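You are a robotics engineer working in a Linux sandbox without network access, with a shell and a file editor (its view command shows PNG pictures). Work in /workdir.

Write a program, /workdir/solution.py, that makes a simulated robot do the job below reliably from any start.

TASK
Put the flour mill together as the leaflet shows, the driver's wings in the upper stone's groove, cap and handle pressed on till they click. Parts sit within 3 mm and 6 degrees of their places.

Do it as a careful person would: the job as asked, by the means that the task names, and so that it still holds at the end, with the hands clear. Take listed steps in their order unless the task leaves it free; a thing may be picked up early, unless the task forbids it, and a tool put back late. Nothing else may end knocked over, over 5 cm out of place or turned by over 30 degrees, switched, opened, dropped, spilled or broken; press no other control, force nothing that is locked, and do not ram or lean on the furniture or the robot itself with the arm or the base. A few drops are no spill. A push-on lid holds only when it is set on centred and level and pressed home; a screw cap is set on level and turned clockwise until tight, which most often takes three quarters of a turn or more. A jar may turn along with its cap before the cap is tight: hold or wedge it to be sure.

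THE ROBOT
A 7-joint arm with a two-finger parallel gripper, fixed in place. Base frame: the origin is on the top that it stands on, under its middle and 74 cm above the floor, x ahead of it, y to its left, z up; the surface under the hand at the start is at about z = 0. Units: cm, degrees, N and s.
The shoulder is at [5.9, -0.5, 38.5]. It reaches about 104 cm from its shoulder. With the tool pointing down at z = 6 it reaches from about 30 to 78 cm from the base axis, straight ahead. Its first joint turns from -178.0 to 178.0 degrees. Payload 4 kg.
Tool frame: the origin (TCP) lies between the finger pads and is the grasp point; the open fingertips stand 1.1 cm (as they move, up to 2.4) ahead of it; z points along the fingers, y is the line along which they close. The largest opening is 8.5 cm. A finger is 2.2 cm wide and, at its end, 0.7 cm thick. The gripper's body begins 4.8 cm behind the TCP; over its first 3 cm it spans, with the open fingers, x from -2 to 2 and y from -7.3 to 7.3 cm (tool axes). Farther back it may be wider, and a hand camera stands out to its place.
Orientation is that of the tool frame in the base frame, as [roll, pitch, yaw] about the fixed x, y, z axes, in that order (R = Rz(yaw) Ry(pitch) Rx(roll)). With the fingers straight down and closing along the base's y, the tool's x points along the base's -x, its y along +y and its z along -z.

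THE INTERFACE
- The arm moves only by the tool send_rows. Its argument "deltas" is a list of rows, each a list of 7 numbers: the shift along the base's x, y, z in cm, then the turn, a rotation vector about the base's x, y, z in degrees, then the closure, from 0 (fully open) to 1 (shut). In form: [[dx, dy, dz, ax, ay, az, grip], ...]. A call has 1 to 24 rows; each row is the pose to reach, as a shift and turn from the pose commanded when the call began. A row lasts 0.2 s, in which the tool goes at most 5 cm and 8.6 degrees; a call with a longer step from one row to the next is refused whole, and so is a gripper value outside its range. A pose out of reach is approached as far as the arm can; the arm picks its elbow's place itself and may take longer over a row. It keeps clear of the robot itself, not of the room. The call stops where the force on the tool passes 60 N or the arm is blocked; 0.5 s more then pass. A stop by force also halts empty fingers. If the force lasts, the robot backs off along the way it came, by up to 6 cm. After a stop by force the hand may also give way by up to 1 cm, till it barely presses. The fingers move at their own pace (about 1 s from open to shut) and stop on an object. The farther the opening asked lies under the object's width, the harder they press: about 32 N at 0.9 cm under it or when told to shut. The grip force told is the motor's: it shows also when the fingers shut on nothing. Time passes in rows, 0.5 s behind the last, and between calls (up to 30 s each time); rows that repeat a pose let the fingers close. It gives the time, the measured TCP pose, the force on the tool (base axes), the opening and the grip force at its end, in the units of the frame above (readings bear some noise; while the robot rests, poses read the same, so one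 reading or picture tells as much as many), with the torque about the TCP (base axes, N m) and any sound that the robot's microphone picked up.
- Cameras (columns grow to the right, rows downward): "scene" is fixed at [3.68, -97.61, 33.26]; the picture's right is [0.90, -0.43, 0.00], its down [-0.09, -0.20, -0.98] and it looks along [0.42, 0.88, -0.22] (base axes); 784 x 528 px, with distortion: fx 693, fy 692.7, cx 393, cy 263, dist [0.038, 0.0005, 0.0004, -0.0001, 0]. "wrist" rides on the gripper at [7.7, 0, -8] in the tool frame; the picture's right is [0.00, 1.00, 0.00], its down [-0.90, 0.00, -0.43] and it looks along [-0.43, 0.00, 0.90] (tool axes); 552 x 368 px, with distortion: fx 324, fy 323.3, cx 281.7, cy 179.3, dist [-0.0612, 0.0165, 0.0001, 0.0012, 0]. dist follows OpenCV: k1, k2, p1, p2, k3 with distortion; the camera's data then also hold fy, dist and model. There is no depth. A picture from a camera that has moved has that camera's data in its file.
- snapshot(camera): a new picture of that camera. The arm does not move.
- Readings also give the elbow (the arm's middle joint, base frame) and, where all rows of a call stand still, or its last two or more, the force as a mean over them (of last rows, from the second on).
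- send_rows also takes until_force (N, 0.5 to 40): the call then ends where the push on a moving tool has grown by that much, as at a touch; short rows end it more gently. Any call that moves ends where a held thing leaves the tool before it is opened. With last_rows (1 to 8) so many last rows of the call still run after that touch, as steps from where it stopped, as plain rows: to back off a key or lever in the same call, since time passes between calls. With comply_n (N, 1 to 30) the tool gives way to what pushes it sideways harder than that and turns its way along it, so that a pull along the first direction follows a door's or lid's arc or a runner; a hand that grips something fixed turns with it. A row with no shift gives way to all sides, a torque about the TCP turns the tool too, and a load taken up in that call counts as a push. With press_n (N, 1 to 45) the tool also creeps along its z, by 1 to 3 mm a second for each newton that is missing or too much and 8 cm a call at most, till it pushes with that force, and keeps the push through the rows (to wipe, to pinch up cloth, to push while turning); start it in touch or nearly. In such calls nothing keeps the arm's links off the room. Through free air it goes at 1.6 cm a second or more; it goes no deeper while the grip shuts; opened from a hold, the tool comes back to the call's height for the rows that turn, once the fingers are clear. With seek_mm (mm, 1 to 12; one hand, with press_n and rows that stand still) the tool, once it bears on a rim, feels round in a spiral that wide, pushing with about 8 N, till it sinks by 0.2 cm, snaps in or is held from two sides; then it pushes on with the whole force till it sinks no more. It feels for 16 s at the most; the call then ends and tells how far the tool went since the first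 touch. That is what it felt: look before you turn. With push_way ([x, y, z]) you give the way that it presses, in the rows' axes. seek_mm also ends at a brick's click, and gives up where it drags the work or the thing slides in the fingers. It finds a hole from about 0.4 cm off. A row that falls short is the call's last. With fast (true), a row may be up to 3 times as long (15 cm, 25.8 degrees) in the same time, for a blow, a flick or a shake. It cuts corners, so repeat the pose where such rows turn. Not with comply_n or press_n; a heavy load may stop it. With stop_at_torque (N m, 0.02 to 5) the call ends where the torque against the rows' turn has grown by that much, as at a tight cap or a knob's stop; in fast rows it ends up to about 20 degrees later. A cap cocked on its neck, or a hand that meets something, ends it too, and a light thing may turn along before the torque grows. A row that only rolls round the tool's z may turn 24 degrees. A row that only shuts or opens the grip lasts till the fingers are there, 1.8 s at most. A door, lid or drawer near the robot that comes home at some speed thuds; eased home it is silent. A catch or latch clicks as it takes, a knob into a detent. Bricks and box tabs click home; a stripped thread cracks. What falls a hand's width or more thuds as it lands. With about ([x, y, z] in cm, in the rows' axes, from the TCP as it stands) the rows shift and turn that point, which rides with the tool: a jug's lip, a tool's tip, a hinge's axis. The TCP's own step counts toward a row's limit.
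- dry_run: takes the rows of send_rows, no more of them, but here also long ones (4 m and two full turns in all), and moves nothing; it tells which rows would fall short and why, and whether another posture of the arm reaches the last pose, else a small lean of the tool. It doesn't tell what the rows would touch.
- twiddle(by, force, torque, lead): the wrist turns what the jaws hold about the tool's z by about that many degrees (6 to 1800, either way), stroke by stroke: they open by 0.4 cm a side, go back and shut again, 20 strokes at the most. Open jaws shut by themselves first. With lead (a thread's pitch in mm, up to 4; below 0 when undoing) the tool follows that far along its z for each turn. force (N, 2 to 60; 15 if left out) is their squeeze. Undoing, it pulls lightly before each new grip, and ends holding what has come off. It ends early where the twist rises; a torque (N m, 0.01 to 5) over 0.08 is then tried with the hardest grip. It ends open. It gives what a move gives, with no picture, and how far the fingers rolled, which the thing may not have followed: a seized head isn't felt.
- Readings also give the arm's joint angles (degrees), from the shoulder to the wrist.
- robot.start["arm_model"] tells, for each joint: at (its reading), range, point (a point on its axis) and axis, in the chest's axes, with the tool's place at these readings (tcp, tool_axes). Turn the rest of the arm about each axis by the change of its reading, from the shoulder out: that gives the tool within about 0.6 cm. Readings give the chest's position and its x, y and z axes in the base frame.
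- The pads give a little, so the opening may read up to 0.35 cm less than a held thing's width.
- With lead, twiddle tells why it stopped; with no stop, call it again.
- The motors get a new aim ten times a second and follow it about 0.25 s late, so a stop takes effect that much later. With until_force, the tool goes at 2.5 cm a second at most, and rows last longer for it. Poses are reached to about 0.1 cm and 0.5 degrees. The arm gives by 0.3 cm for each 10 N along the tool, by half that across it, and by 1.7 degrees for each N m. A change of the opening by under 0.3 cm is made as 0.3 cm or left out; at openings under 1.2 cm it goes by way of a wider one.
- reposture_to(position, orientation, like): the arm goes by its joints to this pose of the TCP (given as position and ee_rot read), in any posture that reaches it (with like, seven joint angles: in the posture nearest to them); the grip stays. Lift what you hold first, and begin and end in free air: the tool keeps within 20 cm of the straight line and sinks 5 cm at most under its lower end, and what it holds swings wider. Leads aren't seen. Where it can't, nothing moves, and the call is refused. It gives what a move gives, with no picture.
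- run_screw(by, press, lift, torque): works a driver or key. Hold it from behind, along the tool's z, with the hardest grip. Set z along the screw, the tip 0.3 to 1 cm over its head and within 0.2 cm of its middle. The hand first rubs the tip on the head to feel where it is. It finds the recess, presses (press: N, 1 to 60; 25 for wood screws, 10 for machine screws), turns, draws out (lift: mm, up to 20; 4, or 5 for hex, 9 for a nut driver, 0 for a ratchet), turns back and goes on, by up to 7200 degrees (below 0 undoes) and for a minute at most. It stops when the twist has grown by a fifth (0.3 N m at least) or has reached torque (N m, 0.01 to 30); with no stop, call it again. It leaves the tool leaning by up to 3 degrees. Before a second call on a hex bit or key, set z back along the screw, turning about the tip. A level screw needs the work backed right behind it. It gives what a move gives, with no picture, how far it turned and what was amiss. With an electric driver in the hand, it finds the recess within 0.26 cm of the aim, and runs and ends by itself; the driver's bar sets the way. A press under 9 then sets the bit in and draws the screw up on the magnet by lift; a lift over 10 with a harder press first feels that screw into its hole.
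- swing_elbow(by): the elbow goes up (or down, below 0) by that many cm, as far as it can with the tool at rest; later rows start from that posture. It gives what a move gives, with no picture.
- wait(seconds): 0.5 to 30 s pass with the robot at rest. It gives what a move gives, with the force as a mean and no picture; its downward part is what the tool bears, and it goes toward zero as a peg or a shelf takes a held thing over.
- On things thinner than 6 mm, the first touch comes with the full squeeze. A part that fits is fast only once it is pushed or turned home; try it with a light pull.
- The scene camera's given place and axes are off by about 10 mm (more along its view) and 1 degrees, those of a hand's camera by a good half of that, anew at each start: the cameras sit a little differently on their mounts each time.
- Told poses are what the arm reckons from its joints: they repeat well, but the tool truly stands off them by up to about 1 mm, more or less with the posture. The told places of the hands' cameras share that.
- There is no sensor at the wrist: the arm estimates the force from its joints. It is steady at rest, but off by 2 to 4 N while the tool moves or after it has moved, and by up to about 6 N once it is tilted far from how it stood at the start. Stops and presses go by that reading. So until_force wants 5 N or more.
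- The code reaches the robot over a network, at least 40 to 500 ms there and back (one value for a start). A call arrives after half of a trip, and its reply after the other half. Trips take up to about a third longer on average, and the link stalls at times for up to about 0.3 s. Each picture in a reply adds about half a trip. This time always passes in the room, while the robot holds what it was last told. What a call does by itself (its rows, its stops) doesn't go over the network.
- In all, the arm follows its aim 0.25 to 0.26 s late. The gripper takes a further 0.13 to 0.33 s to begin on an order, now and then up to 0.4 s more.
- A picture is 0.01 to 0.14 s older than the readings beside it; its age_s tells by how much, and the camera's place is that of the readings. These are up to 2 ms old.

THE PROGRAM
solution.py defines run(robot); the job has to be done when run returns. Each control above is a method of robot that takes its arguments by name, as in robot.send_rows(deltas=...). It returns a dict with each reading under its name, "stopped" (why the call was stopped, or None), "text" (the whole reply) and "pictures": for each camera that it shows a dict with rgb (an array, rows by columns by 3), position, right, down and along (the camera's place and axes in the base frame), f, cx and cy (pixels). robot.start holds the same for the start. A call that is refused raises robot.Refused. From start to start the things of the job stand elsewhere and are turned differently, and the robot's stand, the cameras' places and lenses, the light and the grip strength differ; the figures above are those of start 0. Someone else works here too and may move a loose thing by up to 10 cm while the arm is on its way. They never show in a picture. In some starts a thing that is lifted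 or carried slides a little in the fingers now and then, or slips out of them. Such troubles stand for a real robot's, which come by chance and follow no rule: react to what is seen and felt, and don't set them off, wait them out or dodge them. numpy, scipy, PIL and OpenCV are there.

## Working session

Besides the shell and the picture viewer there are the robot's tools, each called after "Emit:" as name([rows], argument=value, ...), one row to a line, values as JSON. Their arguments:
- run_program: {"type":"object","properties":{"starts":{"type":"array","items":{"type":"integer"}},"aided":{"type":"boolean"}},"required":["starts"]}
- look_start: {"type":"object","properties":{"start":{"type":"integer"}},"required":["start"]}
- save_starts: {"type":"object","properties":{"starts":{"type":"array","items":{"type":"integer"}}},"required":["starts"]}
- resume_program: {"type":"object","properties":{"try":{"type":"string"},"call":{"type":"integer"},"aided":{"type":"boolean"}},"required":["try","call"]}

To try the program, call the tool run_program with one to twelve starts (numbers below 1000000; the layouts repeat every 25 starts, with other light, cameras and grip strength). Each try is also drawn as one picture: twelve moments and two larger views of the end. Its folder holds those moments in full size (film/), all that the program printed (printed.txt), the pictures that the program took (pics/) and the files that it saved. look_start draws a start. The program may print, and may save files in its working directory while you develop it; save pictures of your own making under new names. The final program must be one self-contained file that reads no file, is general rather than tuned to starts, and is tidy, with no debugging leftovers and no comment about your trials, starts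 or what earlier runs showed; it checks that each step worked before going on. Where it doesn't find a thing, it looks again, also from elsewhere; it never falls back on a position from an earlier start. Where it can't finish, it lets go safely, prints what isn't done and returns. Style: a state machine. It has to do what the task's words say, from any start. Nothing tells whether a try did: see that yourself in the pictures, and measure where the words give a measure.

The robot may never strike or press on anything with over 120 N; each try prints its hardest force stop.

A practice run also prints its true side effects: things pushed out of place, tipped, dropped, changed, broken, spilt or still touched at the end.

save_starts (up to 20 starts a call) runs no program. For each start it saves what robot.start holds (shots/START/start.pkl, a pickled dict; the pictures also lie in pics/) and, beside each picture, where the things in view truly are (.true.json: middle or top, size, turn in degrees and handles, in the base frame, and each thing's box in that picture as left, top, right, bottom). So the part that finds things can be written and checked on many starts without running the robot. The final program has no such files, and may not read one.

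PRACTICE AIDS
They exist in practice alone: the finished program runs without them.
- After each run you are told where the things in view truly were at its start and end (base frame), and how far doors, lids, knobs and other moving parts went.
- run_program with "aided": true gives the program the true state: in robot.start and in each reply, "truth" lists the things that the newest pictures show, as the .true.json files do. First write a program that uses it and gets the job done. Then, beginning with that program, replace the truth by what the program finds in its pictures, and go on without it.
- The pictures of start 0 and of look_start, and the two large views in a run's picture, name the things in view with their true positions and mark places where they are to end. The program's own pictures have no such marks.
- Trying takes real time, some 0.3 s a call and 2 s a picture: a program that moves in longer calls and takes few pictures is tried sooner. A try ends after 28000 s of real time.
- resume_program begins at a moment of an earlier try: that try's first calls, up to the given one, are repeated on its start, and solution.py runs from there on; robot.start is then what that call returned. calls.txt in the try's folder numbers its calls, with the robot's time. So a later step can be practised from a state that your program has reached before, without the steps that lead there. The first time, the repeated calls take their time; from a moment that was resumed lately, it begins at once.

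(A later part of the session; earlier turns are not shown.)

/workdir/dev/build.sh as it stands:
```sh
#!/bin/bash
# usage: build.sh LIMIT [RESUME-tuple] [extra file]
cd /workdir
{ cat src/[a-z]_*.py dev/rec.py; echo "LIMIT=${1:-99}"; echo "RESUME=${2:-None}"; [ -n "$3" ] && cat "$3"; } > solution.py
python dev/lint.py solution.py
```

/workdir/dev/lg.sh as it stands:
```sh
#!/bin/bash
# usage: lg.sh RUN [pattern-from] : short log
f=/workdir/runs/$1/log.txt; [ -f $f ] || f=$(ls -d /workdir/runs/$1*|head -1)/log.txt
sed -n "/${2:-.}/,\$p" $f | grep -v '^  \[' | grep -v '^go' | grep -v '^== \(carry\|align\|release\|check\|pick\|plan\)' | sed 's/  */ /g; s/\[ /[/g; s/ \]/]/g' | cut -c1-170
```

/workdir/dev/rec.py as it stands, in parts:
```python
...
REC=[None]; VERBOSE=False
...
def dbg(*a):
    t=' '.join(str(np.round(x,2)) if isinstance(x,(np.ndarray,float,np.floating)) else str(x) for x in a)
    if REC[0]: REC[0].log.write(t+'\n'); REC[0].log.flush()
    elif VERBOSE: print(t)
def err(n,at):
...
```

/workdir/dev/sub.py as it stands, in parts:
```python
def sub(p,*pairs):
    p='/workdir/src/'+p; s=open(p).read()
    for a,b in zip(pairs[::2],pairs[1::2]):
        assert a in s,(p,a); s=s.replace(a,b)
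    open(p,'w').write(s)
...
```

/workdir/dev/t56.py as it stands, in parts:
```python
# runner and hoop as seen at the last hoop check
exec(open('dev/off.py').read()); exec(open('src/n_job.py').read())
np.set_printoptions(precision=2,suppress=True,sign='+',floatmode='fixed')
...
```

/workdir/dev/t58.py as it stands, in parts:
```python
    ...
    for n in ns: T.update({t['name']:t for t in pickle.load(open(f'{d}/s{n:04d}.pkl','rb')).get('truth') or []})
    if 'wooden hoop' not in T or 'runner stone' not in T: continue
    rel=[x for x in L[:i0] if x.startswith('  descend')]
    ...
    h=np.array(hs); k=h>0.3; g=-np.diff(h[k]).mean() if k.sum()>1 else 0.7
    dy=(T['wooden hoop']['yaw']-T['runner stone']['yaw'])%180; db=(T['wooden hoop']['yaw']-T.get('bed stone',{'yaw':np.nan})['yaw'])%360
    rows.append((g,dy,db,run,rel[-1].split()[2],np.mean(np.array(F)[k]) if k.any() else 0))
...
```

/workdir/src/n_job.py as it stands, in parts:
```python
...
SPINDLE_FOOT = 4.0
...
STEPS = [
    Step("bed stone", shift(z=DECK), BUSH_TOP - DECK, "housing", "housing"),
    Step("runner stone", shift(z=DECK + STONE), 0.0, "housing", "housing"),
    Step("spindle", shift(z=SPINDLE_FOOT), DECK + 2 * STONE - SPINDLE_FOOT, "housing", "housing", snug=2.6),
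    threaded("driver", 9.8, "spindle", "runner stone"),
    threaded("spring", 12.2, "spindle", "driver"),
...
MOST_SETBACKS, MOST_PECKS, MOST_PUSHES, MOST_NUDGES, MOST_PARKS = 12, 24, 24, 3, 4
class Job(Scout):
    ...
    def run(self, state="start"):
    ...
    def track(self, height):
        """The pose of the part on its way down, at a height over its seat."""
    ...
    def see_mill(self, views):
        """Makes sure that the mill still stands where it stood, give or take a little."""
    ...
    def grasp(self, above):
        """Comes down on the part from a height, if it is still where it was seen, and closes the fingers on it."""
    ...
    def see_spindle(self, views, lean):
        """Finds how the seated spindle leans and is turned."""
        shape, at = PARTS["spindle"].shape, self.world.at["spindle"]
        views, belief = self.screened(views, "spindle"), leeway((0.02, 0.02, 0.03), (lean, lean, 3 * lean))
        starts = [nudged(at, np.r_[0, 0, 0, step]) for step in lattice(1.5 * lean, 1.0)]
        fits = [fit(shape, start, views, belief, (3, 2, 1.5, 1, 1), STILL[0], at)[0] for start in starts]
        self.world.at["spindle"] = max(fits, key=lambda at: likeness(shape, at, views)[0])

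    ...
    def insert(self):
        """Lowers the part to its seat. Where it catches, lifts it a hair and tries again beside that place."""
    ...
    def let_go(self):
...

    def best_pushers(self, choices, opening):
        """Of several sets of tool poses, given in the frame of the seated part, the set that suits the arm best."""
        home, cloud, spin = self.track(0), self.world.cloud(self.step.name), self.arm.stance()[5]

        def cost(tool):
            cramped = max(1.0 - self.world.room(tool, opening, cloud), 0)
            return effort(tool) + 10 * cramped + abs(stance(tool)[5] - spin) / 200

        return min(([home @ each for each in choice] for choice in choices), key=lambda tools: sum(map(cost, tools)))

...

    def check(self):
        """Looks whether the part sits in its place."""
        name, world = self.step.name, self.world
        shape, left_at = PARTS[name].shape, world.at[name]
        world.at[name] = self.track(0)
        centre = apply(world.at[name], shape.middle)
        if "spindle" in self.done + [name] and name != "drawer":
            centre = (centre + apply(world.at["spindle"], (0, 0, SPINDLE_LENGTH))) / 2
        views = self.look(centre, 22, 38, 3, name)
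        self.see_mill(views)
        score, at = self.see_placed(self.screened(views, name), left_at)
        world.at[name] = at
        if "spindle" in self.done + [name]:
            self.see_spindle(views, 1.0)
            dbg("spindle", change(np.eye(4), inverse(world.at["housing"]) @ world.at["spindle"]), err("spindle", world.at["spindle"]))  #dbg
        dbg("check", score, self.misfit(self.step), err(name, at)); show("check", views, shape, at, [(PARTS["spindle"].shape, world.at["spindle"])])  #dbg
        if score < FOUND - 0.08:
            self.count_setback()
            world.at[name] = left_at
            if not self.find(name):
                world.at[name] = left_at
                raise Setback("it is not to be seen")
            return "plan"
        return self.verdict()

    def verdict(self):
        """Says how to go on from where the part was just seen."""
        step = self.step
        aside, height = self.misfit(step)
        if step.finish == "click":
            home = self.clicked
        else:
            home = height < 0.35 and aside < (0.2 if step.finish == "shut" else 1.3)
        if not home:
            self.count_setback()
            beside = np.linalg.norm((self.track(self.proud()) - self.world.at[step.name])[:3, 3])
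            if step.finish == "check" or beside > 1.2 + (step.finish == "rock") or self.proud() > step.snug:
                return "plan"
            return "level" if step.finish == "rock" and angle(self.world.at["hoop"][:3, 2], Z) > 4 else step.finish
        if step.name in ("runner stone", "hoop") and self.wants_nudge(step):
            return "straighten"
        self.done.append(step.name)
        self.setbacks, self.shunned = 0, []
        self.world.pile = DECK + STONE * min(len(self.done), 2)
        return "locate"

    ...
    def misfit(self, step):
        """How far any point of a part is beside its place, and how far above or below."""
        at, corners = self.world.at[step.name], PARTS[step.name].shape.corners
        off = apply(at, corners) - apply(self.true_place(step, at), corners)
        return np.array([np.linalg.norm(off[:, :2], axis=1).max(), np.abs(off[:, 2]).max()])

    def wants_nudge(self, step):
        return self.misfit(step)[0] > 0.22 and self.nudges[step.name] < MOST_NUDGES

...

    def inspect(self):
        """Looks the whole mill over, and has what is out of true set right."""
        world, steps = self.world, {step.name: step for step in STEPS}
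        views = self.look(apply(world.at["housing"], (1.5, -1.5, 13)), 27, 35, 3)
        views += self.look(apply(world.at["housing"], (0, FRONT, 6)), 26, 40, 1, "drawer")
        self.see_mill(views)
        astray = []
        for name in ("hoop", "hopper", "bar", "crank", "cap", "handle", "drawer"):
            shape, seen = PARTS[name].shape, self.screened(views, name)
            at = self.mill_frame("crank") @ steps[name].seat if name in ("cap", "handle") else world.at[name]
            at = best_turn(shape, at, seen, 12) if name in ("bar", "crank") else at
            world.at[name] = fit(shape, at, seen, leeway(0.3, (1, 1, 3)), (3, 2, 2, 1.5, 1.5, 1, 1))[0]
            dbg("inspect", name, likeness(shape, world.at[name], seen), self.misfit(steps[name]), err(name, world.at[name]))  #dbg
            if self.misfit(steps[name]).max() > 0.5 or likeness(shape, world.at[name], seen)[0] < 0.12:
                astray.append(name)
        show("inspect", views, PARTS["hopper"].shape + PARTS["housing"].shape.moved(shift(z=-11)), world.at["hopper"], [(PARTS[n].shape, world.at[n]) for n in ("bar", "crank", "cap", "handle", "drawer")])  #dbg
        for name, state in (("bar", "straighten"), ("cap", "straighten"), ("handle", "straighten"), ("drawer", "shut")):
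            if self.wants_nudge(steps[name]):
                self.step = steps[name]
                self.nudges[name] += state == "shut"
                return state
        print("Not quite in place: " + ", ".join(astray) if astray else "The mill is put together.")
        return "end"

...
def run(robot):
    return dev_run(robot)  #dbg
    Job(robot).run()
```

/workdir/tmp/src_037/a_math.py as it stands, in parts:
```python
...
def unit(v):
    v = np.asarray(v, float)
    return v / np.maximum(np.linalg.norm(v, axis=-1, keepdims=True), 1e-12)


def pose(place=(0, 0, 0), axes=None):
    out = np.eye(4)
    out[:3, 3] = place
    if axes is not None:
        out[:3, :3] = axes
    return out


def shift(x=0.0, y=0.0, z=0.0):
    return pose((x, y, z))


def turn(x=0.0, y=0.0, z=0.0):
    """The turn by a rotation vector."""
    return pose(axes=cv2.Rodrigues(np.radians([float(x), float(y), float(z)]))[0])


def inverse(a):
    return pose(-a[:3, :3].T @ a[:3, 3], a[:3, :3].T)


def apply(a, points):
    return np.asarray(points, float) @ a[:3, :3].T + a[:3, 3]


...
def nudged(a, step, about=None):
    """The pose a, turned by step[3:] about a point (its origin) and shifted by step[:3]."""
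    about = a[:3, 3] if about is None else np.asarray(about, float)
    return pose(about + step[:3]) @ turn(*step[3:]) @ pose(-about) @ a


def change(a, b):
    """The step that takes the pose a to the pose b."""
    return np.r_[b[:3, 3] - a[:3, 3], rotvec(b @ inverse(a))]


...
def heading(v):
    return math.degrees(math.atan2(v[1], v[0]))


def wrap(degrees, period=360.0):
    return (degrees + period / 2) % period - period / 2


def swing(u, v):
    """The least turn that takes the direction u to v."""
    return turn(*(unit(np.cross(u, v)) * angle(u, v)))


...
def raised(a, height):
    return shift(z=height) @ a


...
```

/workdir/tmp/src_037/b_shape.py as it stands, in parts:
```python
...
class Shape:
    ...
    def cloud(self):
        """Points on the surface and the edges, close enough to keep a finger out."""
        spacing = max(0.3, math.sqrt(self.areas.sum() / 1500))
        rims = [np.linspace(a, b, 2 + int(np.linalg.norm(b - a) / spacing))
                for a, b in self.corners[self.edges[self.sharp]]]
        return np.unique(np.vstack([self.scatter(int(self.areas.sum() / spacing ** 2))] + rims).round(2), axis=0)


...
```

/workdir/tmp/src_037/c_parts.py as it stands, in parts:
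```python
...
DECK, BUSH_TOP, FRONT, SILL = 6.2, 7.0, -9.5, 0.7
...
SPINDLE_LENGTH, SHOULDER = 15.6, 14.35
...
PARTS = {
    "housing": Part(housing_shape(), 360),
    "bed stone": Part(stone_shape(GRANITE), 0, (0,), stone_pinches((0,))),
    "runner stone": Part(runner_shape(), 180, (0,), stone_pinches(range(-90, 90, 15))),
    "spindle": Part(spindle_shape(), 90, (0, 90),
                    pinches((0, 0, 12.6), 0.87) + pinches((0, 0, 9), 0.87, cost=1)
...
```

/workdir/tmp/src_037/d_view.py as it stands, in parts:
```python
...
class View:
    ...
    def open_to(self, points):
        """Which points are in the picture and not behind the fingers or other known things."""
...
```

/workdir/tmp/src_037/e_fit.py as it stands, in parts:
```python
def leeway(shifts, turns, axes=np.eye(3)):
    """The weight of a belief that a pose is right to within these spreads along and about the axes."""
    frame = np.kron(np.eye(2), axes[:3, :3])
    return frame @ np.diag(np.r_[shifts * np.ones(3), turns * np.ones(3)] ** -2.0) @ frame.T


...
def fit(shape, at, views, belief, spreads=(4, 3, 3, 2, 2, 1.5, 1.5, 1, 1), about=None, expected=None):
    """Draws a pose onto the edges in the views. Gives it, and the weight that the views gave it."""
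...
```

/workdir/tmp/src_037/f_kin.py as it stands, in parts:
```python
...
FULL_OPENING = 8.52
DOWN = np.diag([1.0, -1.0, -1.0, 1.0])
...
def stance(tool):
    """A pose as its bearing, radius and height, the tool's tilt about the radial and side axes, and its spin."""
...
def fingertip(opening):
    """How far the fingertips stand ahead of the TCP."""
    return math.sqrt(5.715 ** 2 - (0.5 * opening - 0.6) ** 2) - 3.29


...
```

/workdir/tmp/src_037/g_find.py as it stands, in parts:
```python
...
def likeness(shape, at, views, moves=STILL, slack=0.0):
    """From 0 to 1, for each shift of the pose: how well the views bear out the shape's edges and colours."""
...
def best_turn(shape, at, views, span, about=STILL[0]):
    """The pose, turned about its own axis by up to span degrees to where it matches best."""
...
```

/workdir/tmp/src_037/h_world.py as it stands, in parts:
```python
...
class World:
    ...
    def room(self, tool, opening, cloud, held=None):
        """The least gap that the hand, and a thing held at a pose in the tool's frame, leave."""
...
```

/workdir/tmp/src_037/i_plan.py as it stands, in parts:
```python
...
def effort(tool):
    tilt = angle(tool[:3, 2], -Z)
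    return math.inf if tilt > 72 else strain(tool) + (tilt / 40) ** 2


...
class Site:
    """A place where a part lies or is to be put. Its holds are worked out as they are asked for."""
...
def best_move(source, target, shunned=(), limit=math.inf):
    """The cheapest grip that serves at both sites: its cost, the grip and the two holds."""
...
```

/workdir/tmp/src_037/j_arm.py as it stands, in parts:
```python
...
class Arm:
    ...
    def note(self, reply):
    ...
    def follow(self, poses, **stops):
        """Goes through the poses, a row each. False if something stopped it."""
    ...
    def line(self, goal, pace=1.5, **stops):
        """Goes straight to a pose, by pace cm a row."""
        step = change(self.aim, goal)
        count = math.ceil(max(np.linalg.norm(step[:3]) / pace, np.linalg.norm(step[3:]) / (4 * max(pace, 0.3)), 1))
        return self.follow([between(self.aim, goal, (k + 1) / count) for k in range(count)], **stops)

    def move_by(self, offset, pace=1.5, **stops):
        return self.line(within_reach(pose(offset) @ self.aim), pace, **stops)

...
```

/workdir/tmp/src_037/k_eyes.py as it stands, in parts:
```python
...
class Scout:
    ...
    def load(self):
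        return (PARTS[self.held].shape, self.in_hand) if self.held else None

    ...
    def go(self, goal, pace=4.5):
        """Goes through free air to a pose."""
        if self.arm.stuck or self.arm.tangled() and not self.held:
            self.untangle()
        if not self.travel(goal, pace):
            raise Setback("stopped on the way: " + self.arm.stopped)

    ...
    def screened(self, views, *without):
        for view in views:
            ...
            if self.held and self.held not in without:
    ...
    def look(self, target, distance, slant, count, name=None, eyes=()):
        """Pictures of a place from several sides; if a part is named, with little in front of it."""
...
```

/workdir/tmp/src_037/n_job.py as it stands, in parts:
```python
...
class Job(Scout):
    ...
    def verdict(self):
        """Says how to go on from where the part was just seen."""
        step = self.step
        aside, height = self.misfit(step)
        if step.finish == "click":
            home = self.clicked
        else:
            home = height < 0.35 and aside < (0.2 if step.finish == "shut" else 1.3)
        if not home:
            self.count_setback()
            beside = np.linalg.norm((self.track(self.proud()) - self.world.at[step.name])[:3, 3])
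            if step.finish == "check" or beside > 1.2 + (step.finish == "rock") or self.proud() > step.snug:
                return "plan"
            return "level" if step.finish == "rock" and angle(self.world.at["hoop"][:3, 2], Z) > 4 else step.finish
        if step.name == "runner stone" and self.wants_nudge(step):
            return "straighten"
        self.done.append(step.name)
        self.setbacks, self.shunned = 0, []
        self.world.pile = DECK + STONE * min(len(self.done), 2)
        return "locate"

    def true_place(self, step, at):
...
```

```bash
cd /workdir && cat > dev/x_push.py <<'E'
def experiment(job,state):
    W,arm=job.world,job.arm
    def report():
        centre=apply(W.at['housing'],(0,0,13))
        views=job.look(centre,22,38,3,'hoop'); job.see_mill(views)
        out={}
        for n in('hoop','runner stone'):
            sh=PARTS[n].shape; vs=job.screened(views,n); at=W.at[n]
            if n!='hoop': at=best_turn(sh,at,vs,20)
            W.at[n]=at=fit(sh,at,vs,leeway((0.3,0.3,0.05),(0.5,0.5,3)))[0]
            l=inverse(W.at['housing'])@at; out[n]=apply(l,sh.middle)*(1,1,0)
            dbg('REPORT',n,out[n],wrap(heading(l[:3,0]),180),likeness(sh,at,vs),err(n,at))
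        job.see_spindle(views,1.0); job.see_spindle(views,1.0)
        dbg("REPORT spindle", change(np.eye(4), inverse(W.at["housing"]) @ W.at["spindle"]), err("spindle", W.at["spindle"]), 'bed',REC[0].truth['bed stone']['centre'],REC[0].truth['bed stone']['yaw'])
        return out
    def push(way,start,stop,z=8.6,most=14,by=0.08):
        H=W.at['housing']; cloud=W.cloud('hoop')
        opts=[H@turn(z=heading(way))@shift(5.85+1.1,0,z)@turn(y=lean)@turn(z=side)@DOWN@shift(z=-fingertip(0)) for lean in(0,10,20) for side in(0,180)]
        tool=min(opts,key=lambda t:effort(t)+10*max(1-W.room(t,0,cloud),0)); w=H[:3,:3]@way
        dbg('PUSH',way,stance(tool),W.room(tool,0,cloud))
        arm.open_to(0); job.go(raised(pose(w*(start+0.8))@tool,5)); arm.line(pose(w*(start+0.8))@tool,0.8)
        for r in np.arange(start,stop-0.01,-by):
            arm.line(pose(w*r)@tool,0.1); arm.note(arm.robot.wait(seconds=0.5))
            dbg('  STEP',r,(arm.tool-tool)[:3,3]@w,arm.force@w,arm.force)
            if arm.force@w>most: break
        arm.move_by(w*1.5,0.5); arm.move_by(Z*6); arm.open_to(FULL_OPENING)
    def grind(u,lean=0.4,amp=15):
        job.step=STEPS[2]; job.done_=job.done
        site=Site(W,PARTS['spindle'],W.at['spindle'],W.cloud('spindle'))
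        _,job.grip,job.source,job.target=best_move(site,site,[])
        dbg('plan',job.grip.cost,job.grip.tool[:3,3],job.source.cost,stance(job.source.tool))
        job.grasp(5.0)
        H=W.at['housing']; foot=apply(H,(0,0,SPINDLE_FOOT)); u=H[:3,:3]@u
        yaw=wrap(heading((inverse(H)@W.at['runner stone'])[:3,0]),180)
        at=arm.tool@job.in_hand; up=pose(foot)@pose((0,0,0),(swing(at[:3,2],Z)@at)[:3,:3])
        def P(l,t):
            return nudged(nudged(up,np.r_[0,0,0,Z*t],foot),np.r_[0,0,0,np.cross(Z,u)*math.degrees(l/13)],foot)@inverse(job.in_hand)
        def F(ps,tag):
            ok=arm.follow(ps,until_force=15); dbg('  GRIND',tag,ok,arm.force,change(arm.aim,arm.tool))
        F([P(l,0) for l in np.linspace(0,lean,5)],'out')
        s=np.linspace(0,1,41)[1:]
        F([P(lean*np.clip(1.3-3*k,-1,1),amp*math.sin(4*math.pi*k)-yaw*k) for k in s],'twist')
        F([P(-lean,-yaw+t) for t in(-2,-4,-2,0)],'backlash')
        F([P(l,-yaw) for l in np.linspace(-lean,0,5)],'back')
        job.let_go(); job.step=STEPS[5]
        W.at['runner stone']=W.at['runner stone']@turn(z=-yaw)
    o=report()
    for k in range(2):
        grind(unit(o['runner stone'])); o=report()
    way=unit(o['runner stone']); push(way,o['hoop']@way+0.2,-1.0,most=20,by=0.12); o=report()
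E
dev/build.sh 7 "('037_start18',513)" dev/x_push.py; sed -n 1,105p src/a_math.py | sed -n '/^def nudged/,/^$/p;/^def swing/,/^$/p;/^def pose/,/^$/p'
```

```text
lint done
def pose(place=(0, 0, 0), axes=None):
    out = np.eye(4)
    out[:3, 3] = place
    if axes is not None:
        out[:3, :3] = axes
    return out

def nudged(a, step, about=None):
    """The pose a, turned by step[3:] about a point (its origin) and shifted by step[:3]."""
    about = a[:3, 3] if about is None else np.asarray(about, float)
    return pose(about + step[:3]) @ turn(*step[3:]) @ pose(-about) @ a

def swing(u, v):
    """The least turn that takes the direction u to v."""
    return turn(*(unit(np.cross(u, v)) * angle(u, v)))
```

Emit:
resume_program(try="037_start18", call=513, aided=true)

```text
start 18: the program ran to its end; ended at 1643 s after 102 calls; force stops 0; side effects: none; picture: runs/040_start18/film.png
truly, at the start (base frame, cm): flour mill housing middle [53.4, 10.2, 3.5], turned 127.0 degrees; bed stone middle [75.0, 0.2, 2.1], turned 140.0 degrees; runner stone middle [85.5, -11.5, 2.1], turned -77.0 degrees; wooden hoop middle [75.2, -24.7, 3.7], turned 22.0 degrees; flour drawer middle [69.2, -10.7, 2.9], turned -55.0 degrees; spindle middle [23.0, 25.1, 8.8], turned 135.0 degrees; winged driver middle [52.2, 31.3, 2.2], turned 138.0 degrees; short spring middle [47.7, 39.8, 1.6], turned -74.0 degrees; hopper middle [32.7, 21.1, 3.3], turned -39.0 degrees; bearing bar middle [43.9, 29.8, 1.9], turned -33.0 degrees; mill crank middle [29.1, 36.5, 2.5], turned -25.0 degrees; crank handle middle [39.2, 38.5, 3.3], turned 135.0 degrees; spindle cap middle [42.5, 44.1, 1.0], turned 46.0 degrees; flour mill leaflet middle [35.6, -11.1, 13.3],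 turned 135.0 degrees; millstone board middle [74.8, -10.8, 0.5], turned 140.0 degrees; hopper board middle [35.0, 28.6, 1.9], turned 135.0 degrees
truly, at the end (base frame, cm): flour mill housing middle [53.5, 10.2, 3.5], turned 127.0 degrees; bed stone middle [52.5, 9.4, 7.3], turned 40.0 degrees; runner stone middle [52.3, 9.6, 9.5], turned 126.0 degrees; wooden hoop middle [52.5, 9.4, 8.9], turned 109.0 degrees; flour drawer middle [69.2, -10.7, 2.9], turned -55.0 degrees; spindle middle [52.5, 9.4, 11.8], turned 129.0 degrees; winged driver middle [52.5, 9.4, 11.0], turned 127.0 degrees; short spring middle [52.5, 9.4, 13.8], turned 16.0 degrees; hopper middle [32.7, 21.1, 3.3], turned -39.0 degrees; bearing bar middle [43.9, 29.8, 1.9], turned -33.0 degrees; mill crank middle [29.1, 36.5, 2.5], turned -25.0 degrees; crank handle middle [39.2, 38.5, 3.3], turned 135.0 degrees; spindle cap middle [42.5, 44.1, 1.0], turned 46.0 degrees; flour mill leaflet middle [35.6, -11.1, 13.3], turned 135.0 degrees; millstone board middle [74.8, -10.8, 0.5], turned 140.0 degrees; hopper board middle [35.0, 28.6, 1.9], turned 135.0 degrees
```

```bash
cd /workdir; dev/lg.sh 040_start18 | grep -v '^spindle'
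```

```text
mill [0.43] at [53.55 10.24 3.5] yaw 126.7 tilt 0.0 ERR [0.15 0.04 -0.] y-0.3 t0
REPORT hoop [0.28 0.03 0.] 14.95 [0.39] at [52.36 9.7 8.95] yaw 141.7 tilt 0.1 ERR [0.16 -0. 0.05] y0.0 t0
REPORT runner stone [0.45 0.1 0.] 10.43 [0.6] at [52.19 9.79 9.59] yaw -42.8 tilt 0.2 ERR [0.19 -0.01 0.09] y-0.8 t0
REPORT spindle [0.04 -0.05 3.95 0.59 -1.04 -79.44] at [52.63 9.42 11.74] yaw 47.3 tilt 1.1 ERR [0.13 0.02 -0.06] y-0.7 t0 bed [52.4, 9.5, 7.3] 41.0
plan 2.0 [0. 0. 14.37] 0.46 [11.27 47.6 18.32 1.07 0.27 36.04]
before pick [0.28] [0.04 -0.02 -0. 0.01 0.05 0.]
gripped 0.93 0.87 [0.06 0.01 -0.02]
 GRIND out True [-0.2 0.4 0.6] [0.02 -0.06 -0.02 0.29 -0.18 -0.]
 GRIND twist True [-1.6 2.1 2.9] [-0.06 -0.01 0.04 0.24 -0.18 -0.08]
 GRIND backlash True [-2. 1.6 1.8] [-0.05 0.01 0.01 0.1 -0.16 -0.18]
 GRIND back True [-1.2 0.9 0.4] [0.02 -0.09 -0.04 0.38 -0.34 -0.08]
mill [0.43] at [53.59 10.25 3.5] yaw 126.8 tilt 0.0 ERR [0.19 0.05 -0.] y-0.2 t0
REPORT hoop [0.3 0.05 0.] 14.81 [0.41] at [52.37 9.71 8.9] yaw 141.6 tilt 0.1 ERR [0.17 0.01 0.] y0.0 t0
REPORT runner stone [0.39 -0.04 0.] -5.17 [0.62] at [52.39 9.84 9.53] yaw -58.3 tilt 0.2 ERR [0.19 0.04 0.03] y-0.3 t0
REPORT spindle [-0.05 -0.09 3.94 -0.12 0.77 90.31] at [52.59 9.51 11.74] yaw -142.9 tilt 0.7 ERR [0.19 0.11 -0.06] y1.1 t1 bed [52.4, 9.5, 7.3] 41.0
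plan 2.0 [0. 0. 14.37] 0.58 [11.55 47.47 18.31 -0.13 -0.7 25.57]
before pick [0.3] [0.03 -0.05 0. 0.04 0.03 -0.03]
gripped 0.93 0.87 [0.06 -0.03 -0.03]
 GRIND out True [0.5 0.2 1.5] [0.05 -0.06 -0. 0.24 -0.07 -0.2]
 GRIND twist True [-3.1 2.9 1.2] [-0.09 -0. 0.07 0.15 -0.05 -0.26]
 GRIND backlash True [-2.8 3.1 4.8] [-0.07 0.01 0.04 0.08 0.02 -0.16]
 GRIND back True [-2.5 0.8 1.7] [-0.01 -0.1 -0.07 0.22 0.2 -0.26]
mill [0.43] at [53.61 10.23 3.5] yaw 126.7 tilt 0.0 ERR [0.21 0.03 -0.] y-0.3 t0
REPORT hoop [0.29 0.04 0.] 14.84 [0.4] at [52.4 9.69 8.92] yaw 141.5 tilt 0.1 ERR [0.2 -0.01 0.02] y0.0 t0
REPORT runner stone [0.32 0.02 0.] -1.02 [0.58] at [52.4 9.72 9.55] yaw -54.3 tilt 0.2 ERR [0.2 0.02 0.05] y-0.3 t0
REPORT spindle [0. 0.08 3.93 0.09 -0.07 95.39] at [52.55 9.44 11.73] yaw -137.9 tilt 0.1 ERR [0.15 0.04 -0.07] y1.1 t0 bed [52.4, 9.5, 7.3] 41.0
PUSH [1. 0.05 0.] [20.36 44.43 10.84 -18.88 -6.62 109.27] 0.62
 STEP 0.49 0.48 2.64 [-1.6 2.1 1.8]
 STEP 0.37 0.39 2.21 [-1.9 1.3 1.6]
 STEP 0.25 0.22 1.88 [-2.1 0.7 1.6]
 STEP 0.13 0.17 4.23 [-3.5 2.6 1.5]
 STEP 0.01 0.16 4.91 [-4.2 2.9 1.5]
 STEP -0.11 0.13 6.08 [-4.7 4. 1.2]
 STEP -0.23 0.04 6.38 [-5.3 3.9 1.5]
 STEP -0.35 0.01 9.01 [-7.6 5.4 3.4]
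 STEP -0.47 0.0 10.5 [-9.1 6.1 2.4]
 STEP -0.59 -0.01 11.08 [-8.8 7.1 1.9]
 STEP -0.71 -0.13 11.45 [-8.9 7.5 2.7]
 STEP -0.83 -0.15 13.56 [-10.4 9. 3.]
 STEP -0.95 -0.17 14.88 [-12.1 9.3 3.5]
mill [0.44] at [53.65 10.21 3.5] yaw 126.7 tilt 0.0 ERR [0.15 0.01 -0.] y-0.3 t0
REPORT hoop [0.02 0.01 0.] 14.71 [0.38] at [52.62 9.47 8.92] yaw 141.4 tilt 0.2 ERR [0.12 0.07 0.02] y0.0 t0
REPORT runner stone [0.17 0.01 0.] -1.28 [0.58] at [52.53 9.6 9.54] yaw -54.6 tilt 0.2 ERR [0.23 -0. 0.04] y-0.6 t0
REPORT spindle [0. 0.08 3.94 -0.49 -0.66 92.7] at [52.65 9.35 11.73] yaw -140.6 tilt 0.7 ERR [0.15 -0.05 -0.07] y0.4 t-0 bed [52.5, 9.4, 7.3] 40.0
```

```bash
cd /workdir && grep -A14 '^PUSH' runs/040_start18/log.txt | head -3 | cut -c1-150; sed -n '/^PUSH/,$p' runs/040_start18/log.txt | grep -A1 '1x\[\|2x\[' | grep -v '^--' | sed 's/ q=.*//' | cut -c1-120 | head -30; sed -n '/^def best_turn/,/^def [a-z]/p;/^def groove_darkness/,/^def [a-z]/p' src/g_find.py
```

```text
PUSH [1.   0.05 0.  ] [ 20.36  44.43  10.84 -18.88  -6.62 109.27] 0.62
  [574]  3x[0.0,0.0,0.0,0.0,0.0,0.0,1.0] p=[48.17,10.51,24.66] F=[-1.3,1.9,0.9] w=0.0 q=[-8,23,-30,117,27,30,77]  ['mean force: [-1.23,1.88,0.85]']
go [ 21.95  44.02  15.84 -19.06  -6.09 107.67] over 15.84 1
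  [579]  2x[0.08,-0.09,0.0,0.0,0.0,0.0,1.0] p=[47.37,15.73,10.83] F=[-1.9,1.3,1.6] w=0.0
  [580] wait seconds=0.5 p=[47.37,15.73,10.83] F=[-1.9,1.3,1.6] w=0.0
  [581]  2x[0.08,-0.09,0.0,0.0,0.0,0.0,1.0] p=[47.48,15.59,10.83] F=[-2.1,0.5,1.4] w=0.0
  [582] wait seconds=0.5 p=[47.47,15.59,10.83] F=[-2.1,0.7,1.6] w=0.0
  [583]  2x[0.08,-0.09,0.0,0.0,0.0,0.0,1.0] p=[47.5,15.56,10.82] F=[-3.4,2.4,1.3] w=0.0
  [584] wait seconds=0.5 p=[47.5,15.55,10.82] F=[-3.5,2.6,1.5] w=0.0
  [585]  2x[0.08,-0.09,0.0,0.0,0.0,0.0,1.0] p=[47.51,15.55,10.83] F=[-4.3,3.0,1.5] w=0.0
  [586] wait seconds=0.5 p=[47.51,15.55,10.83] F=[-4.2,2.9,1.5] w=0.0
  [587]  2x[0.08,-0.09,0.0,0.0,0.0,0.0,1.0] p=[47.56,15.55,10.85] F=[-4.7,4.0,1.2] w=0.0
  [588] wait seconds=0.5 p=[47.56,15.55,10.85] F=[-4.7,4.0,1.2] w=0.0
  [589]  2x[0.08,-0.09,0.0,0.0,0.0,0.0,1.0] p=[47.61,15.48,10.87] F=[-5.5,3.9,1.4] w=0.0
  [590] wait seconds=0.5 p=[47.61,15.48,10.87] F=[-5.3,3.9,1.5] w=0.0
  [591]  2x[0.08,-0.09,0.0,0.0,0.0,0.0,1.0] p=[47.63,15.46,10.87] F=[-7.7,5.5,3.5] w=0.0
  [592] wait seconds=0.5 p=[47.63,15.46,10.87] F=[-7.6,5.4,3.4] w=0.0
  [593]  2x[0.08,-0.09,0.0,0.0,0.0,0.0,1.0] p=[47.64,15.45,10.87] F=[-9.1,6.1,2.2] w=0.0
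  [594] wait seconds=0.5 p=[47.64,15.45,10.87] F=[-9.1,6.1,2.4] w=0.0
  [595]  2x[0.08,-0.09,0.0,0.0,0.0,0.0,1.0] p=[47.64,15.44,10.87] F=[-8.9,7.3,1.9] w=0.0
  [596] wait seconds=0.5 p=[47.64,15.44,10.87] F=[-8.8,7.1,1.9] w=0.0
  [597]  2x[0.08,-0.09,0.0,0.0,0.0,0.0,1.0] p=[47.75,15.37,10.88] F=[-8.9,7.5,2.8] w=0.0
  [598] wait seconds=0.5 p=[47.75,15.37,10.88] F=[-8.9,7.5,2.7] w=0.0
  [599]  2x[0.08,-0.09,0.0,0.0,0.0,0.0,1.0] p=[47.76,15.36,10.88] F=[-10.3,8.9,3.1] w=0.0
  [600] wait seconds=0.5 p=[47.76,15.36,10.88] F=[-10.4,9.0,3.0] w=0.0
  [601]  2x[0.08,-0.09,0.0,0.0,0.0,0.0,1.0] p=[47.77,15.35,10.88] F=[-12.1,9.2,3.6] w=0.0
  [602] wait seconds=0.5 p=[47.78,15.35,10.88] F=[-12.1,9.3,3.5] w=0.0
  [609]  12x[2.57,1.78,-0.06,-0.73,4.86,-37.72,0.0] p=[50.78,12.33,24.63] F=[-1.0,1.4,0.8] w=8.51
  [610]  12x[2.51,1.91,-0.06,-4.82,-1.33,-37.71,0.0] p=[53.26,14.26,24.59] F=[-2.2,1.4,0.6] w=8.51
  [611] wait seconds=0.5 p=[53.28,14.17,24.56] F=[-2.4,1.7,0.7] w=8.51
def groove_darkness(at, views):
    """How much darker the runner stone looks in its groove than beside it."""
    radii, sides = np.r_[np.linspace(2.1, 4.8, 15), np.linspace(-4.8, -2.1, 15)], np.linspace(-0.75, 0.75, 16)
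    points = apply(at, [[(x, y, STONE) for y in sides] for x in radii])
    signs, total = np.where(np.abs(sides) > 0.46, 1 / 6, -1 / 10), 0.0
    for view in views:
        seen = view.open_to(points.reshape(-1, 3)).reshape(points.shape[:2]).all(1)
        total += (np.log(sample(view.tones, view.pixels(points))[..., 0] + 8) @ signs)[seen].sum()
    return total / (len(radii) * len(views))


def best_turn(shape, at, views, span, about=STILL[0]):
def best_turn(shape, at, views, span, about=STILL[0]):
    """The pose, turned about its own axis by up to span degrees to where it matches best."""
    def match(yaw):
        turned = nudged(at, np.r_[0, 0, 0, at[:3, 2] * yaw], apply(at, about))
        score = groove_darkness(turned, views) if shape.stuff[0] == SANDSTONE else likeness(shape, turned, views)[0]
        return score - 0.015 * abs(yaw) / span, turned

    return max(map(match, np.linspace(-span, span, 13)), key=score_of)[1]


def find_held(part, at, grip, views):
```

```bash
cd /workdir && python - <<'E'
import sys; sys.path.insert(0,'dev')
from sub import *
sub('n_job.py',
'''        if step.name in ("runner stone", "hoop") and self.wants_nudge(step):
            return "straighten"
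''','''        if step.name == "runner stone" and self.wants_nudge(step):
            return "straighten"
        if step.name == "hoop" and abs(self.groove_turn()) > 3 and self.nudges["spindle"] < MOST_NUDGES:
            return "twist"
        if step.name == "hoop" and np.linalg.norm(self.stray()) > 0.2 and self.nudges["hoop"] < MOST_NUDGES:
            return "centre"
''',
'''            dbg("spindle", change(np.eye(4)''','''            dbg("spindle", change(np.eye(4)''',
'''        dbg("check", score, self.misfit''','''        if name == "hoop" and self.misfit(self.step)[1] < 0.35:
            self.see_runner(self.screened(views, "runner stone"))
        dbg("check", score, self.misfit''',
'''    def check(self):
''','''    def see_runner(self, views):
        """Finds where the hoop has shoved the runner stone."""
        shape = PARTS["runner stone"].shape
        at = best_turn(shape, self.world.at["runner stone"], views, 20)
        self.world.at["runner stone"] = fit(shape, at, views, leeway((0.3, 0.3, 0.03), (0.2, 0.2, 3)))[0]
        dbg("runner", self.off_axis("runner stone"), self.off_axis("hoop"), self.groove_turn(), err("runner stone", self.world.at["runner stone"]))  #dbg

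    def check(self):
''',
'''    def inspect(self):
''','''    def groove_turn(self):
        return wrap(heading((inverse(self.world.at["housing"]) @ self.world.at["runner stone"])[:3, 0]), 180)

    def twist(self):
        """Turns the runner stone true by the spindle, and takes the play back out."""
        arm, askew = self.arm, self.groove_turn()
        self.nudges["spindle"] += 1
        square = self.world.at["housing"] @ shift(z=SPINDLE_FOOT + SHOULDER) @ turn(z=askew)
        tool, = self.best_pushers([[turn(z=yaw) @ DOWN] for yaw in range(0, 360, 90)], 3.0, square)
        arm.open_to(3.0)
        self.go(raised(tool, 5.0))
        if arm.line(tool, 0.4, until_force=9):
            arm.open_to(0)
            for yaw in (askew + math.copysign(3.0, askew), askew):
                arm.line(nudged(tool, np.r_[0, 0, 0, -Z * yaw]), 0.3, until_force=15)
            arm.open_to(3.0)
        arm.move_by(Z * 5, 0.8)
        arm.open_to(FULL_OPENING)
        return "check"

    def off_axis(self, name):
        return (apply(self.world.at[name], PARTS[name].shape.middle) - self.world.at["housing"][:3, 3]) * (1, 1, 0)

    def stray(self):
        """How far beside the mill's axis the hoop or the runner stone is, whichever is the farther."""
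        return max(self.off_axis("hoop"), self.off_axis("runner stone"), key=np.linalg.norm)

    def centre(self):
        """Shoves the hoop, and the runner stone in it, onto the mill's axis with the side of the shut fingers."""
        arm, way = self.arm, unit(self.stray())
        self.nudges["hoop"] += 1
        off = self.off_axis("hoop") @ way
        wall = pose(self.world.at["housing"][:3, 3]) @ turn(z=heading(way)) @ shift(5.85 + off, 0, DECK + 2.4)
        tool, = self.best_pushers([[turn(y=lean) @ shift(1.1, 0, fingertip(0)) @ turn(z=side) @ DOWN]
                                   for lean in (0, 10, 20) for side in (0, 180)], 0, wall)
        arm.open_to(0)
        self.go(raised(pose(way * 1.5) @ tool, 5.0))
        if arm.line(pose(way * 1.5) @ tool, 0.6, until_force=12):
            arm.line(pose(way * 0.5) @ tool, 0.2)
            idle, goal = arm.force @ way, -math.inf
            for aim in np.arange(0.4, -1.5, -0.1):
                arm.line(pose(way * aim) @ tool)
                place, push = (arm.tool - tool)[:3, 3] @ way, arm.force @ way - idle
                dbg("  shove", aim, place, push, goal)  #dbg
                if math.isinf(goal) and (push > 2.0 or place > aim + 0.12):
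                    goal = place - off - 0.06
                if place < goal or push > 16:
                    break
            arm.move_by(way * 1.5, 0.5)
        arm.move_by(Z * 6)
        arm.open_to(FULL_OPENING)
        return "check"

    def inspect(self):
''',
'''    def best_pushers(self, choices, opening):
        """Of several sets of tool poses, given in the frame of the seated part, the set that suits the arm best."""
        home, cloud, spin = self.track(0), self.world.cloud(self.step.name), self.arm.stance()[5]
''','''    def best_pushers(self, choices, opening, frame=None):
        """Of several sets of tool poses, given in a frame or else at the part's seat, the set that suits best."""
        frame = self.track(0) if frame is None else frame
        cloud, spin = self.world.cloud(self.step.name), self.arm.stance()[5]
''',
'''min(([home @ each for each in choice] for choice in choices), key=lambda tools: sum(map(cost, tools)))''',
'''min(([frame @ each for each in choice] for choice in choices), key=lambda tools: sum(map(cost, tools)))''')
E
dev/build.sh 6 "('037_start18',513)"
```

```text
lint done
```

Emit:
resume_program(try="037_start18", call=513, aided=true)

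```text
start 18: the program ran to its end; ended at 1837 s after 182 calls; force stops 0; side effects: none; picture: runs/041_start18/film.png
truly, at the start (base frame, cm): flour mill housing middle [53.4, 10.2, 3.5], turned 127.0 degrees; bed stone middle [75.0, 0.2, 2.1], turned 140.0 degrees; runner stone middle [85.5, -11.5, 2.1], turned -77.0 degrees; wooden hoop middle [75.2, -24.7, 3.7], turned 22.0 degrees; flour drawer middle [69.2, -10.7, 2.9], turned -55.0 degrees; spindle middle [23.0, 25.1, 8.8], turned 135.0 degrees; winged driver middle [52.2, 31.3, 2.2], turned 138.0 degrees; short spring middle [47.7, 39.8, 1.6], turned -74.0 degrees; hopper middle [32.7, 21.1, 3.3], turned -39.0 degrees; bearing bar middle [43.9, 29.8, 1.9], turned -33.0 degrees; mill crank middle [29.1, 36.5, 2.5], turned -25.0 degrees; crank handle middle [39.2, 38.5, 3.3], turned 135.0 degrees; spindle cap middle [42.5, 44.1, 1.0], turned 46.0 degrees; flour mill leaflet middle [35.6, -11.1, 13.3], turned 135.0 degrees; millstone board middle [74.8, -10.8, 0.5], turned 140.0 degrees; hopper board middle [35.0, 28.6, 1.9], turned 135.0 degrees
truly, at the end (base frame, cm): flour mill housing middle [53.6, 10.0, 3.5], turned 127.0 degrees; bed stone middle [52.7, 9.1, 7.3], turned 41.0 degrees; runner stone middle [52.5, 9.4, 9.5], turned 130.0 degrees; wooden hoop middle [52.6, 9.2, 8.9], turned 109.0 degrees; flour drawer middle [69.2, -10.7, 2.9], turned -55.0 degrees; spindle middle [52.8, 9.1, 11.8], turned 129.0 degrees; winged driver middle [52.7, 9.1, 11.0], turned 130.0 degrees; short spring middle [52.7, 9.1, 13.8], turned 19.0 degrees; hopper middle [32.7, 21.1, 3.3], turned -39.0 degrees; bearing bar middle [43.9, 29.8, 1.9], turned -33.0 degrees; mill crank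 middle [29.1, 36.5, 2.5], turned -25.0 degrees; crank handle middle [39.2, 38.5, 3.3], turned 135.0 degrees; spindle cap middle [42.5, 44.1, 1.0], turned 46.0 degrees; flour mill leaflet middle [35.6, -11.1, 13.3], turned 135.0 degrees; millstone board middle [74.8, -10.8, 0.5], turned 140.0 degrees; hopper board middle [35.0, 28.6, 1.9], turned 135.0 degrees
```

```bash
cd /workdir; dev/lg.sh 041_start18 | grep -v '^spindle\|^mill\|^check'
```

```text
runner [-0.34 0.3 0.] [-0.14 0.23 0.] 10.21 at [52.21 9.79 9.57] yaw -43.0 tilt 0.2 ERR [0.21 -0.01 0.07] y-1.0 t0
== twist hoop
runner [-0.31 0.35 0.] [-0.21 0.19 0.] 3.58 at [52.33 9.88 9.56] yaw -49.7 tilt 0.2 ERR [0.23 0.08 0.06] y-0.7 t0
== twist hoop
runner [-0.32 0.37 0.] [-0.21 0.2 0.] 3.55 at [52.3 9.89 9.57] yaw -49.7 tilt 0.2 ERR [0.2 0.09 0.07] y-0.7 t0
== twist hoop
runner [-0.32 0.38 0.] [-0.23 0.24 0.] 3.67 at [52.33 9.86 9.56] yaw -49.6 tilt 0.2 ERR [0.23 0.06 0.06] y-0.6 t0
== centre hoop
 shove 0.4 0.43 -1.06 -inf
 shove 0.3 0.28 -0.32 -inf
 shove 0.2 0.2 -0.76 -inf
 shove 0.1 0.05 0.11 -inf
 shove 0.0 -0.05 0.95 -inf
 shove -0.1 -0.05 1.17 -inf
 shove -0.2 -0.06 3.1 -inf
 shove -0.3 -0.08 5.19 -0.45
 shove -0.4 -0.22 3.79 -0.45
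 shove -0.5 -0.23 4.47 -0.45
 shove -0.6 -0.23 6.47 -0.45
 shove -0.7 -0.23 6.41 -0.45
 shove -0.8 -0.23 8.4 -0.45
 shove -0.9 -0.24 10.41 -0.45
 shove -1.0 -0.25 11.67 -0.45
 shove -1.1 -0.25 12.45 -0.45
 shove -1.2 -0.26 13.57 -0.45
 shove -1.3 -0.27 15.49 -0.45
 shove -1.4 -0.3 15.95 -0.45
runner [-0.22 0.26 0.] [-0.11 0.08 0.] 3.18 at [52.45 9.71 9.56] yaw -50.1 tilt 0.2 ERR [0.25 0.01 0.06] y-0.1 t0
== centre hoop
 shove 0.4 0.34 0.16 -inf
 shove 0.3 0.36 0.16 -inf
 shove 0.2 0.21 -0.7 -inf
 shove 0.1 0.12 -0.56 -inf
 shove 0.0 -0.02 -1.03 -inf
 shove -0.1 -0.02 0.09 -inf
 shove -0.2 -0.06 1.94 -inf
 shove -0.3 -0.06 3.0 -0.25
 shove -0.4 -0.06 4.93 -0.25
 shove -0.5 -0.06 6.58 -0.25
 shove -0.6 -0.06 6.72 -0.25
 shove -0.7 -0.07 8.64 -0.25
 shove -0.8 -0.08 10.79 -0.25
 shove -0.9 -0.08 11.91 -0.25
 shove -1.0 -0.08 12.64 -0.25
 shove -1.1 -0.09 13.64 -0.25
 shove -1.2 -0.13 15.02 -0.25
 shove -1.3 -0.2 14.94 -0.25
 shove -1.4 -0.37 14.88 -0.25
runner [-0.17 0.2 0.] [-0.06 0.03 0.] 3.21 at [52.64 9.48 9.55] yaw -50.0 tilt 0.2 ERR [0.24 -0.02 0.05] y-1.0 t0
== centre hoop
 shove 0.4 0.38 0.23 -inf
 shove 0.3 0.25 -0.01 -inf
 shove 0.2 0.13 0.14 -inf
 shove 0.1 0.14 0.13 -inf
 shove 0.0 -0.01 0.35 -inf
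 shove -0.1 -0.02 2.99 -inf
 shove -0.2 -0.03 4.02 -0.15
 shove -0.3 -0.03 4.83 -0.15
 shove -0.4 -0.03 6.03 -0.15
 shove -0.5 -0.04 8.24 -0.15
 shove -0.6 -0.04 10.09 -0.15
 shove -0.7 -0.04 11.37 -0.15
 shove -0.8 -0.05 13.64 -0.15
 shove -0.9 -0.05 14.47 -0.15
 shove -1.0 -0.06 15.73 -0.15
 shove -1.1 -0.13 16.72 -0.15
runner [-0.16 0.2 0.] [-0.05 0.03 0.] 3.17 at [52.71 9.4 9.55] yaw -50.0 tilt 0.2 ERR [0.21 -0. 0.05] y0.0 t0
== locate hoop
```

```bash
cd /workdir && for f in runs/0[23]*/log.txt; do grep -q '^== straighten runner' $f && { echo $f; grep -v '^  \[' $f | grep -A8 '^== straighten runner' | grep '^nudged\|^check' | cut -c1-130; }; done | head -30; python - <<'E'
import pickle,glob,numpy as np
for run in('039_start18','040_start18','041_start18'):
    last=None
    for f in sorted(glob.glob(f'/workdir/runs/{run}/s0*.pkl')):
        T={t['name']:t for t in pickle.load(open(f,'rb'))['truth']}
        s=' '.join(f"{k[:4]} {T[k]['centre'][:2]} {T[k]['yaw']:.0f}/{T[k]['tilt']}" for k in('flour mill housing','bed stone','runner stone','wooden hoop','winged driver') if k in T)
        if s!=last and s.count('[')==5: print(run[:3],f[-8:-4],s); last=s
E
```

```text
runs/029_start9/log.txt
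nudged [ 0.18 -0.06 -0.   -0.   -0.   -4.8 ] [-0.7  0.2 -0.4] None
runs/031_start12/log.txt
nudged [-0.27 -0.07 -0.   -0.    0.   -3.47] [ 2.3 -1.   0.1] None
runs/031_start6/log.txt
nudged [ 0.08  0.2  -0.    0.   -0.   -2.66] [-1.9  1.9  4.2] None
runs/031_start7/log.txt
nudged [-0.17 -0.06 -0.    0.   -0.   -2.18] [0.9 1.3 0.7] None
runs/031_start8/log.txt
nudged [-0.26  0.5  -0.   -0.   -0.   -7.02] [ 0.1 -3.1 -1. ] None
runs/031_start9/log.txt
nudged [ 0.2   0.14 -0.    0.   -0.   -2.38] [-3.6  1.3 -0.6] None
runs/033_start14/log.txt
nudged [-0.13  0.18 -0.    0.   -0.    1.51] [-1.7 -0.2  0.9] None
runs/033_start15/log.txt
nudged [ 0.2   0.03 -0.   -0.    0.   -1.25] [-0.5 -0.5  1.3] None
runs/033_start17/log.txt
nudged [-0.05  0.05 -0.   -0.    0.   -2.21] [-2.6  0.   1.8] None
runs/036_start24/log.txt
nudged [-0.16  0.12 -0.    0.   -0.    5.82] [ 1.4 -0.2 -1.3] None
runs/036_start32/log.txt
nudged [-0.26  0.2  -0.    0.    0.   -5.44] [0.1 0.4 0.8] None
runs/036_start39/log.txt
nudged [-0.01  0.11 -0.    0.   -0.   -1.77] [-0.7 -0.5 -0.5] None
runs/036_start58/log.txt
nudged [-0.4   0.37 -0.   -0.   -0.   -5.54] [-0.4  0.6  1.7] None
nudged [-0.01  0.05 -0.    0.   -0.   -3.27] [0.  0.5 0.7] None
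039 0516 flou [53.4, 10.2] 127/0 bed  [52.4, 9.5] 41/0 runn [52.0, 9.8] 138/0 wood [52.2, 9.7] 110/0 wing [52.5, 9.4] 138/0
039 0598 flou [53.4, 10.2] 127/0 bed  [52.5, 9.4] 40/0 runn [52.2, 9.7] 137/0 wood [52.4, 9.6] 109/0 wing [52.5, 9.3] 138/0
039 0642 flou [53.4, 10.2] 127/0 bed  [52.4, 9.4] 40/0 runn [52.1, 9.6] 137/0 wood [52.3, 9.5] 110/0 wing [52.5, 9.3] 138/0
039 0689 flou [53.4, 10.2] 127/0 bed  [52.5, 9.4] 41/0 runn [52.1, 9.7] 138/0 wood [52.3, 9.5] 110/0 wing [52.5, 9.3] 138/0
039 0735 flou [53.4, 10.2] 127/0 bed  [52.4, 9.5] 40/0 runn [52.0, 9.8] 137/0 wood [52.2, 9.7] 110/0 wing [52.4, 9.5] 138/0
040 0516 flou [53.4, 10.2] 127/0 bed  [52.4, 9.5] 41/0 runn [52.0, 9.8] 138/0 wood [52.2, 9.7] 110/0 wing [52.5, 9.4] 138/0
040 0542 flou [53.4, 10.2] 127/0 bed  [52.4, 9.5] 41/0 runn [52.2, 9.8] 122/0 wood [52.2, 9.7] 110/0 wing [52.4, 9.4] 122/0
040 0566 flou [53.4, 10.2] 127/0 bed  [52.4, 9.5] 41/0 runn [52.2, 9.7] 126/0 wood [52.2, 9.7] 110/0 wing [52.4, 9.4] 127/0
040 0608 flou [53.5, 10.2] 127/0 bed  [52.5, 9.4] 40/0 runn [52.3, 9.6] 126/0 wood [52.5, 9.4] 109/0 wing [52.5, 9.4] 127/0
041 0516 flou [53.4, 10.2] 127/0 bed  [52.4, 9.5] 41/0 runn [52.0, 9.8] 138/0 wood [52.2, 9.7] 110/0 wing [52.5, 9.4] 138/0
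041 0536 flou [53.4, 10.2] 127/0 bed  [52.4, 9.5] 41/0 runn [52.1, 9.8] 131/0 wood [52.2, 9.7] 110/0 wing [52.5, 9.4] 130/0
041 0577 flou [53.4, 10.2] 127/0 bed  [52.4, 9.5] 41/0 runn [52.1, 9.8] 131/0 wood [52.2, 9.7] 110/0 wing [52.5, 9.4] 130/1
041 0615 flou [53.5, 10.2] 127/0 bed  [52.5, 9.4] 40/0 runn [52.2, 9.7] 130/0 wood [52.4, 9.5] 110/0 wing [52.6, 9.3] 129/0
041 0653 flou [53.6, 10.0] 127/0 bed  [52.7, 9.2] 41/0 runn [52.4, 9.5] 131/0 wood [52.6, 9.3] 110/0 wing [52.7, 9.1] 130/0
041 0688 flou [53.6, 10.0] 127/0 bed  [52.7, 9.1] 41/0 runn [52.5, 9.4] 130/0 wood [52.6, 9.2] 109/0 wing [52.7, 9.1] 130/0
```

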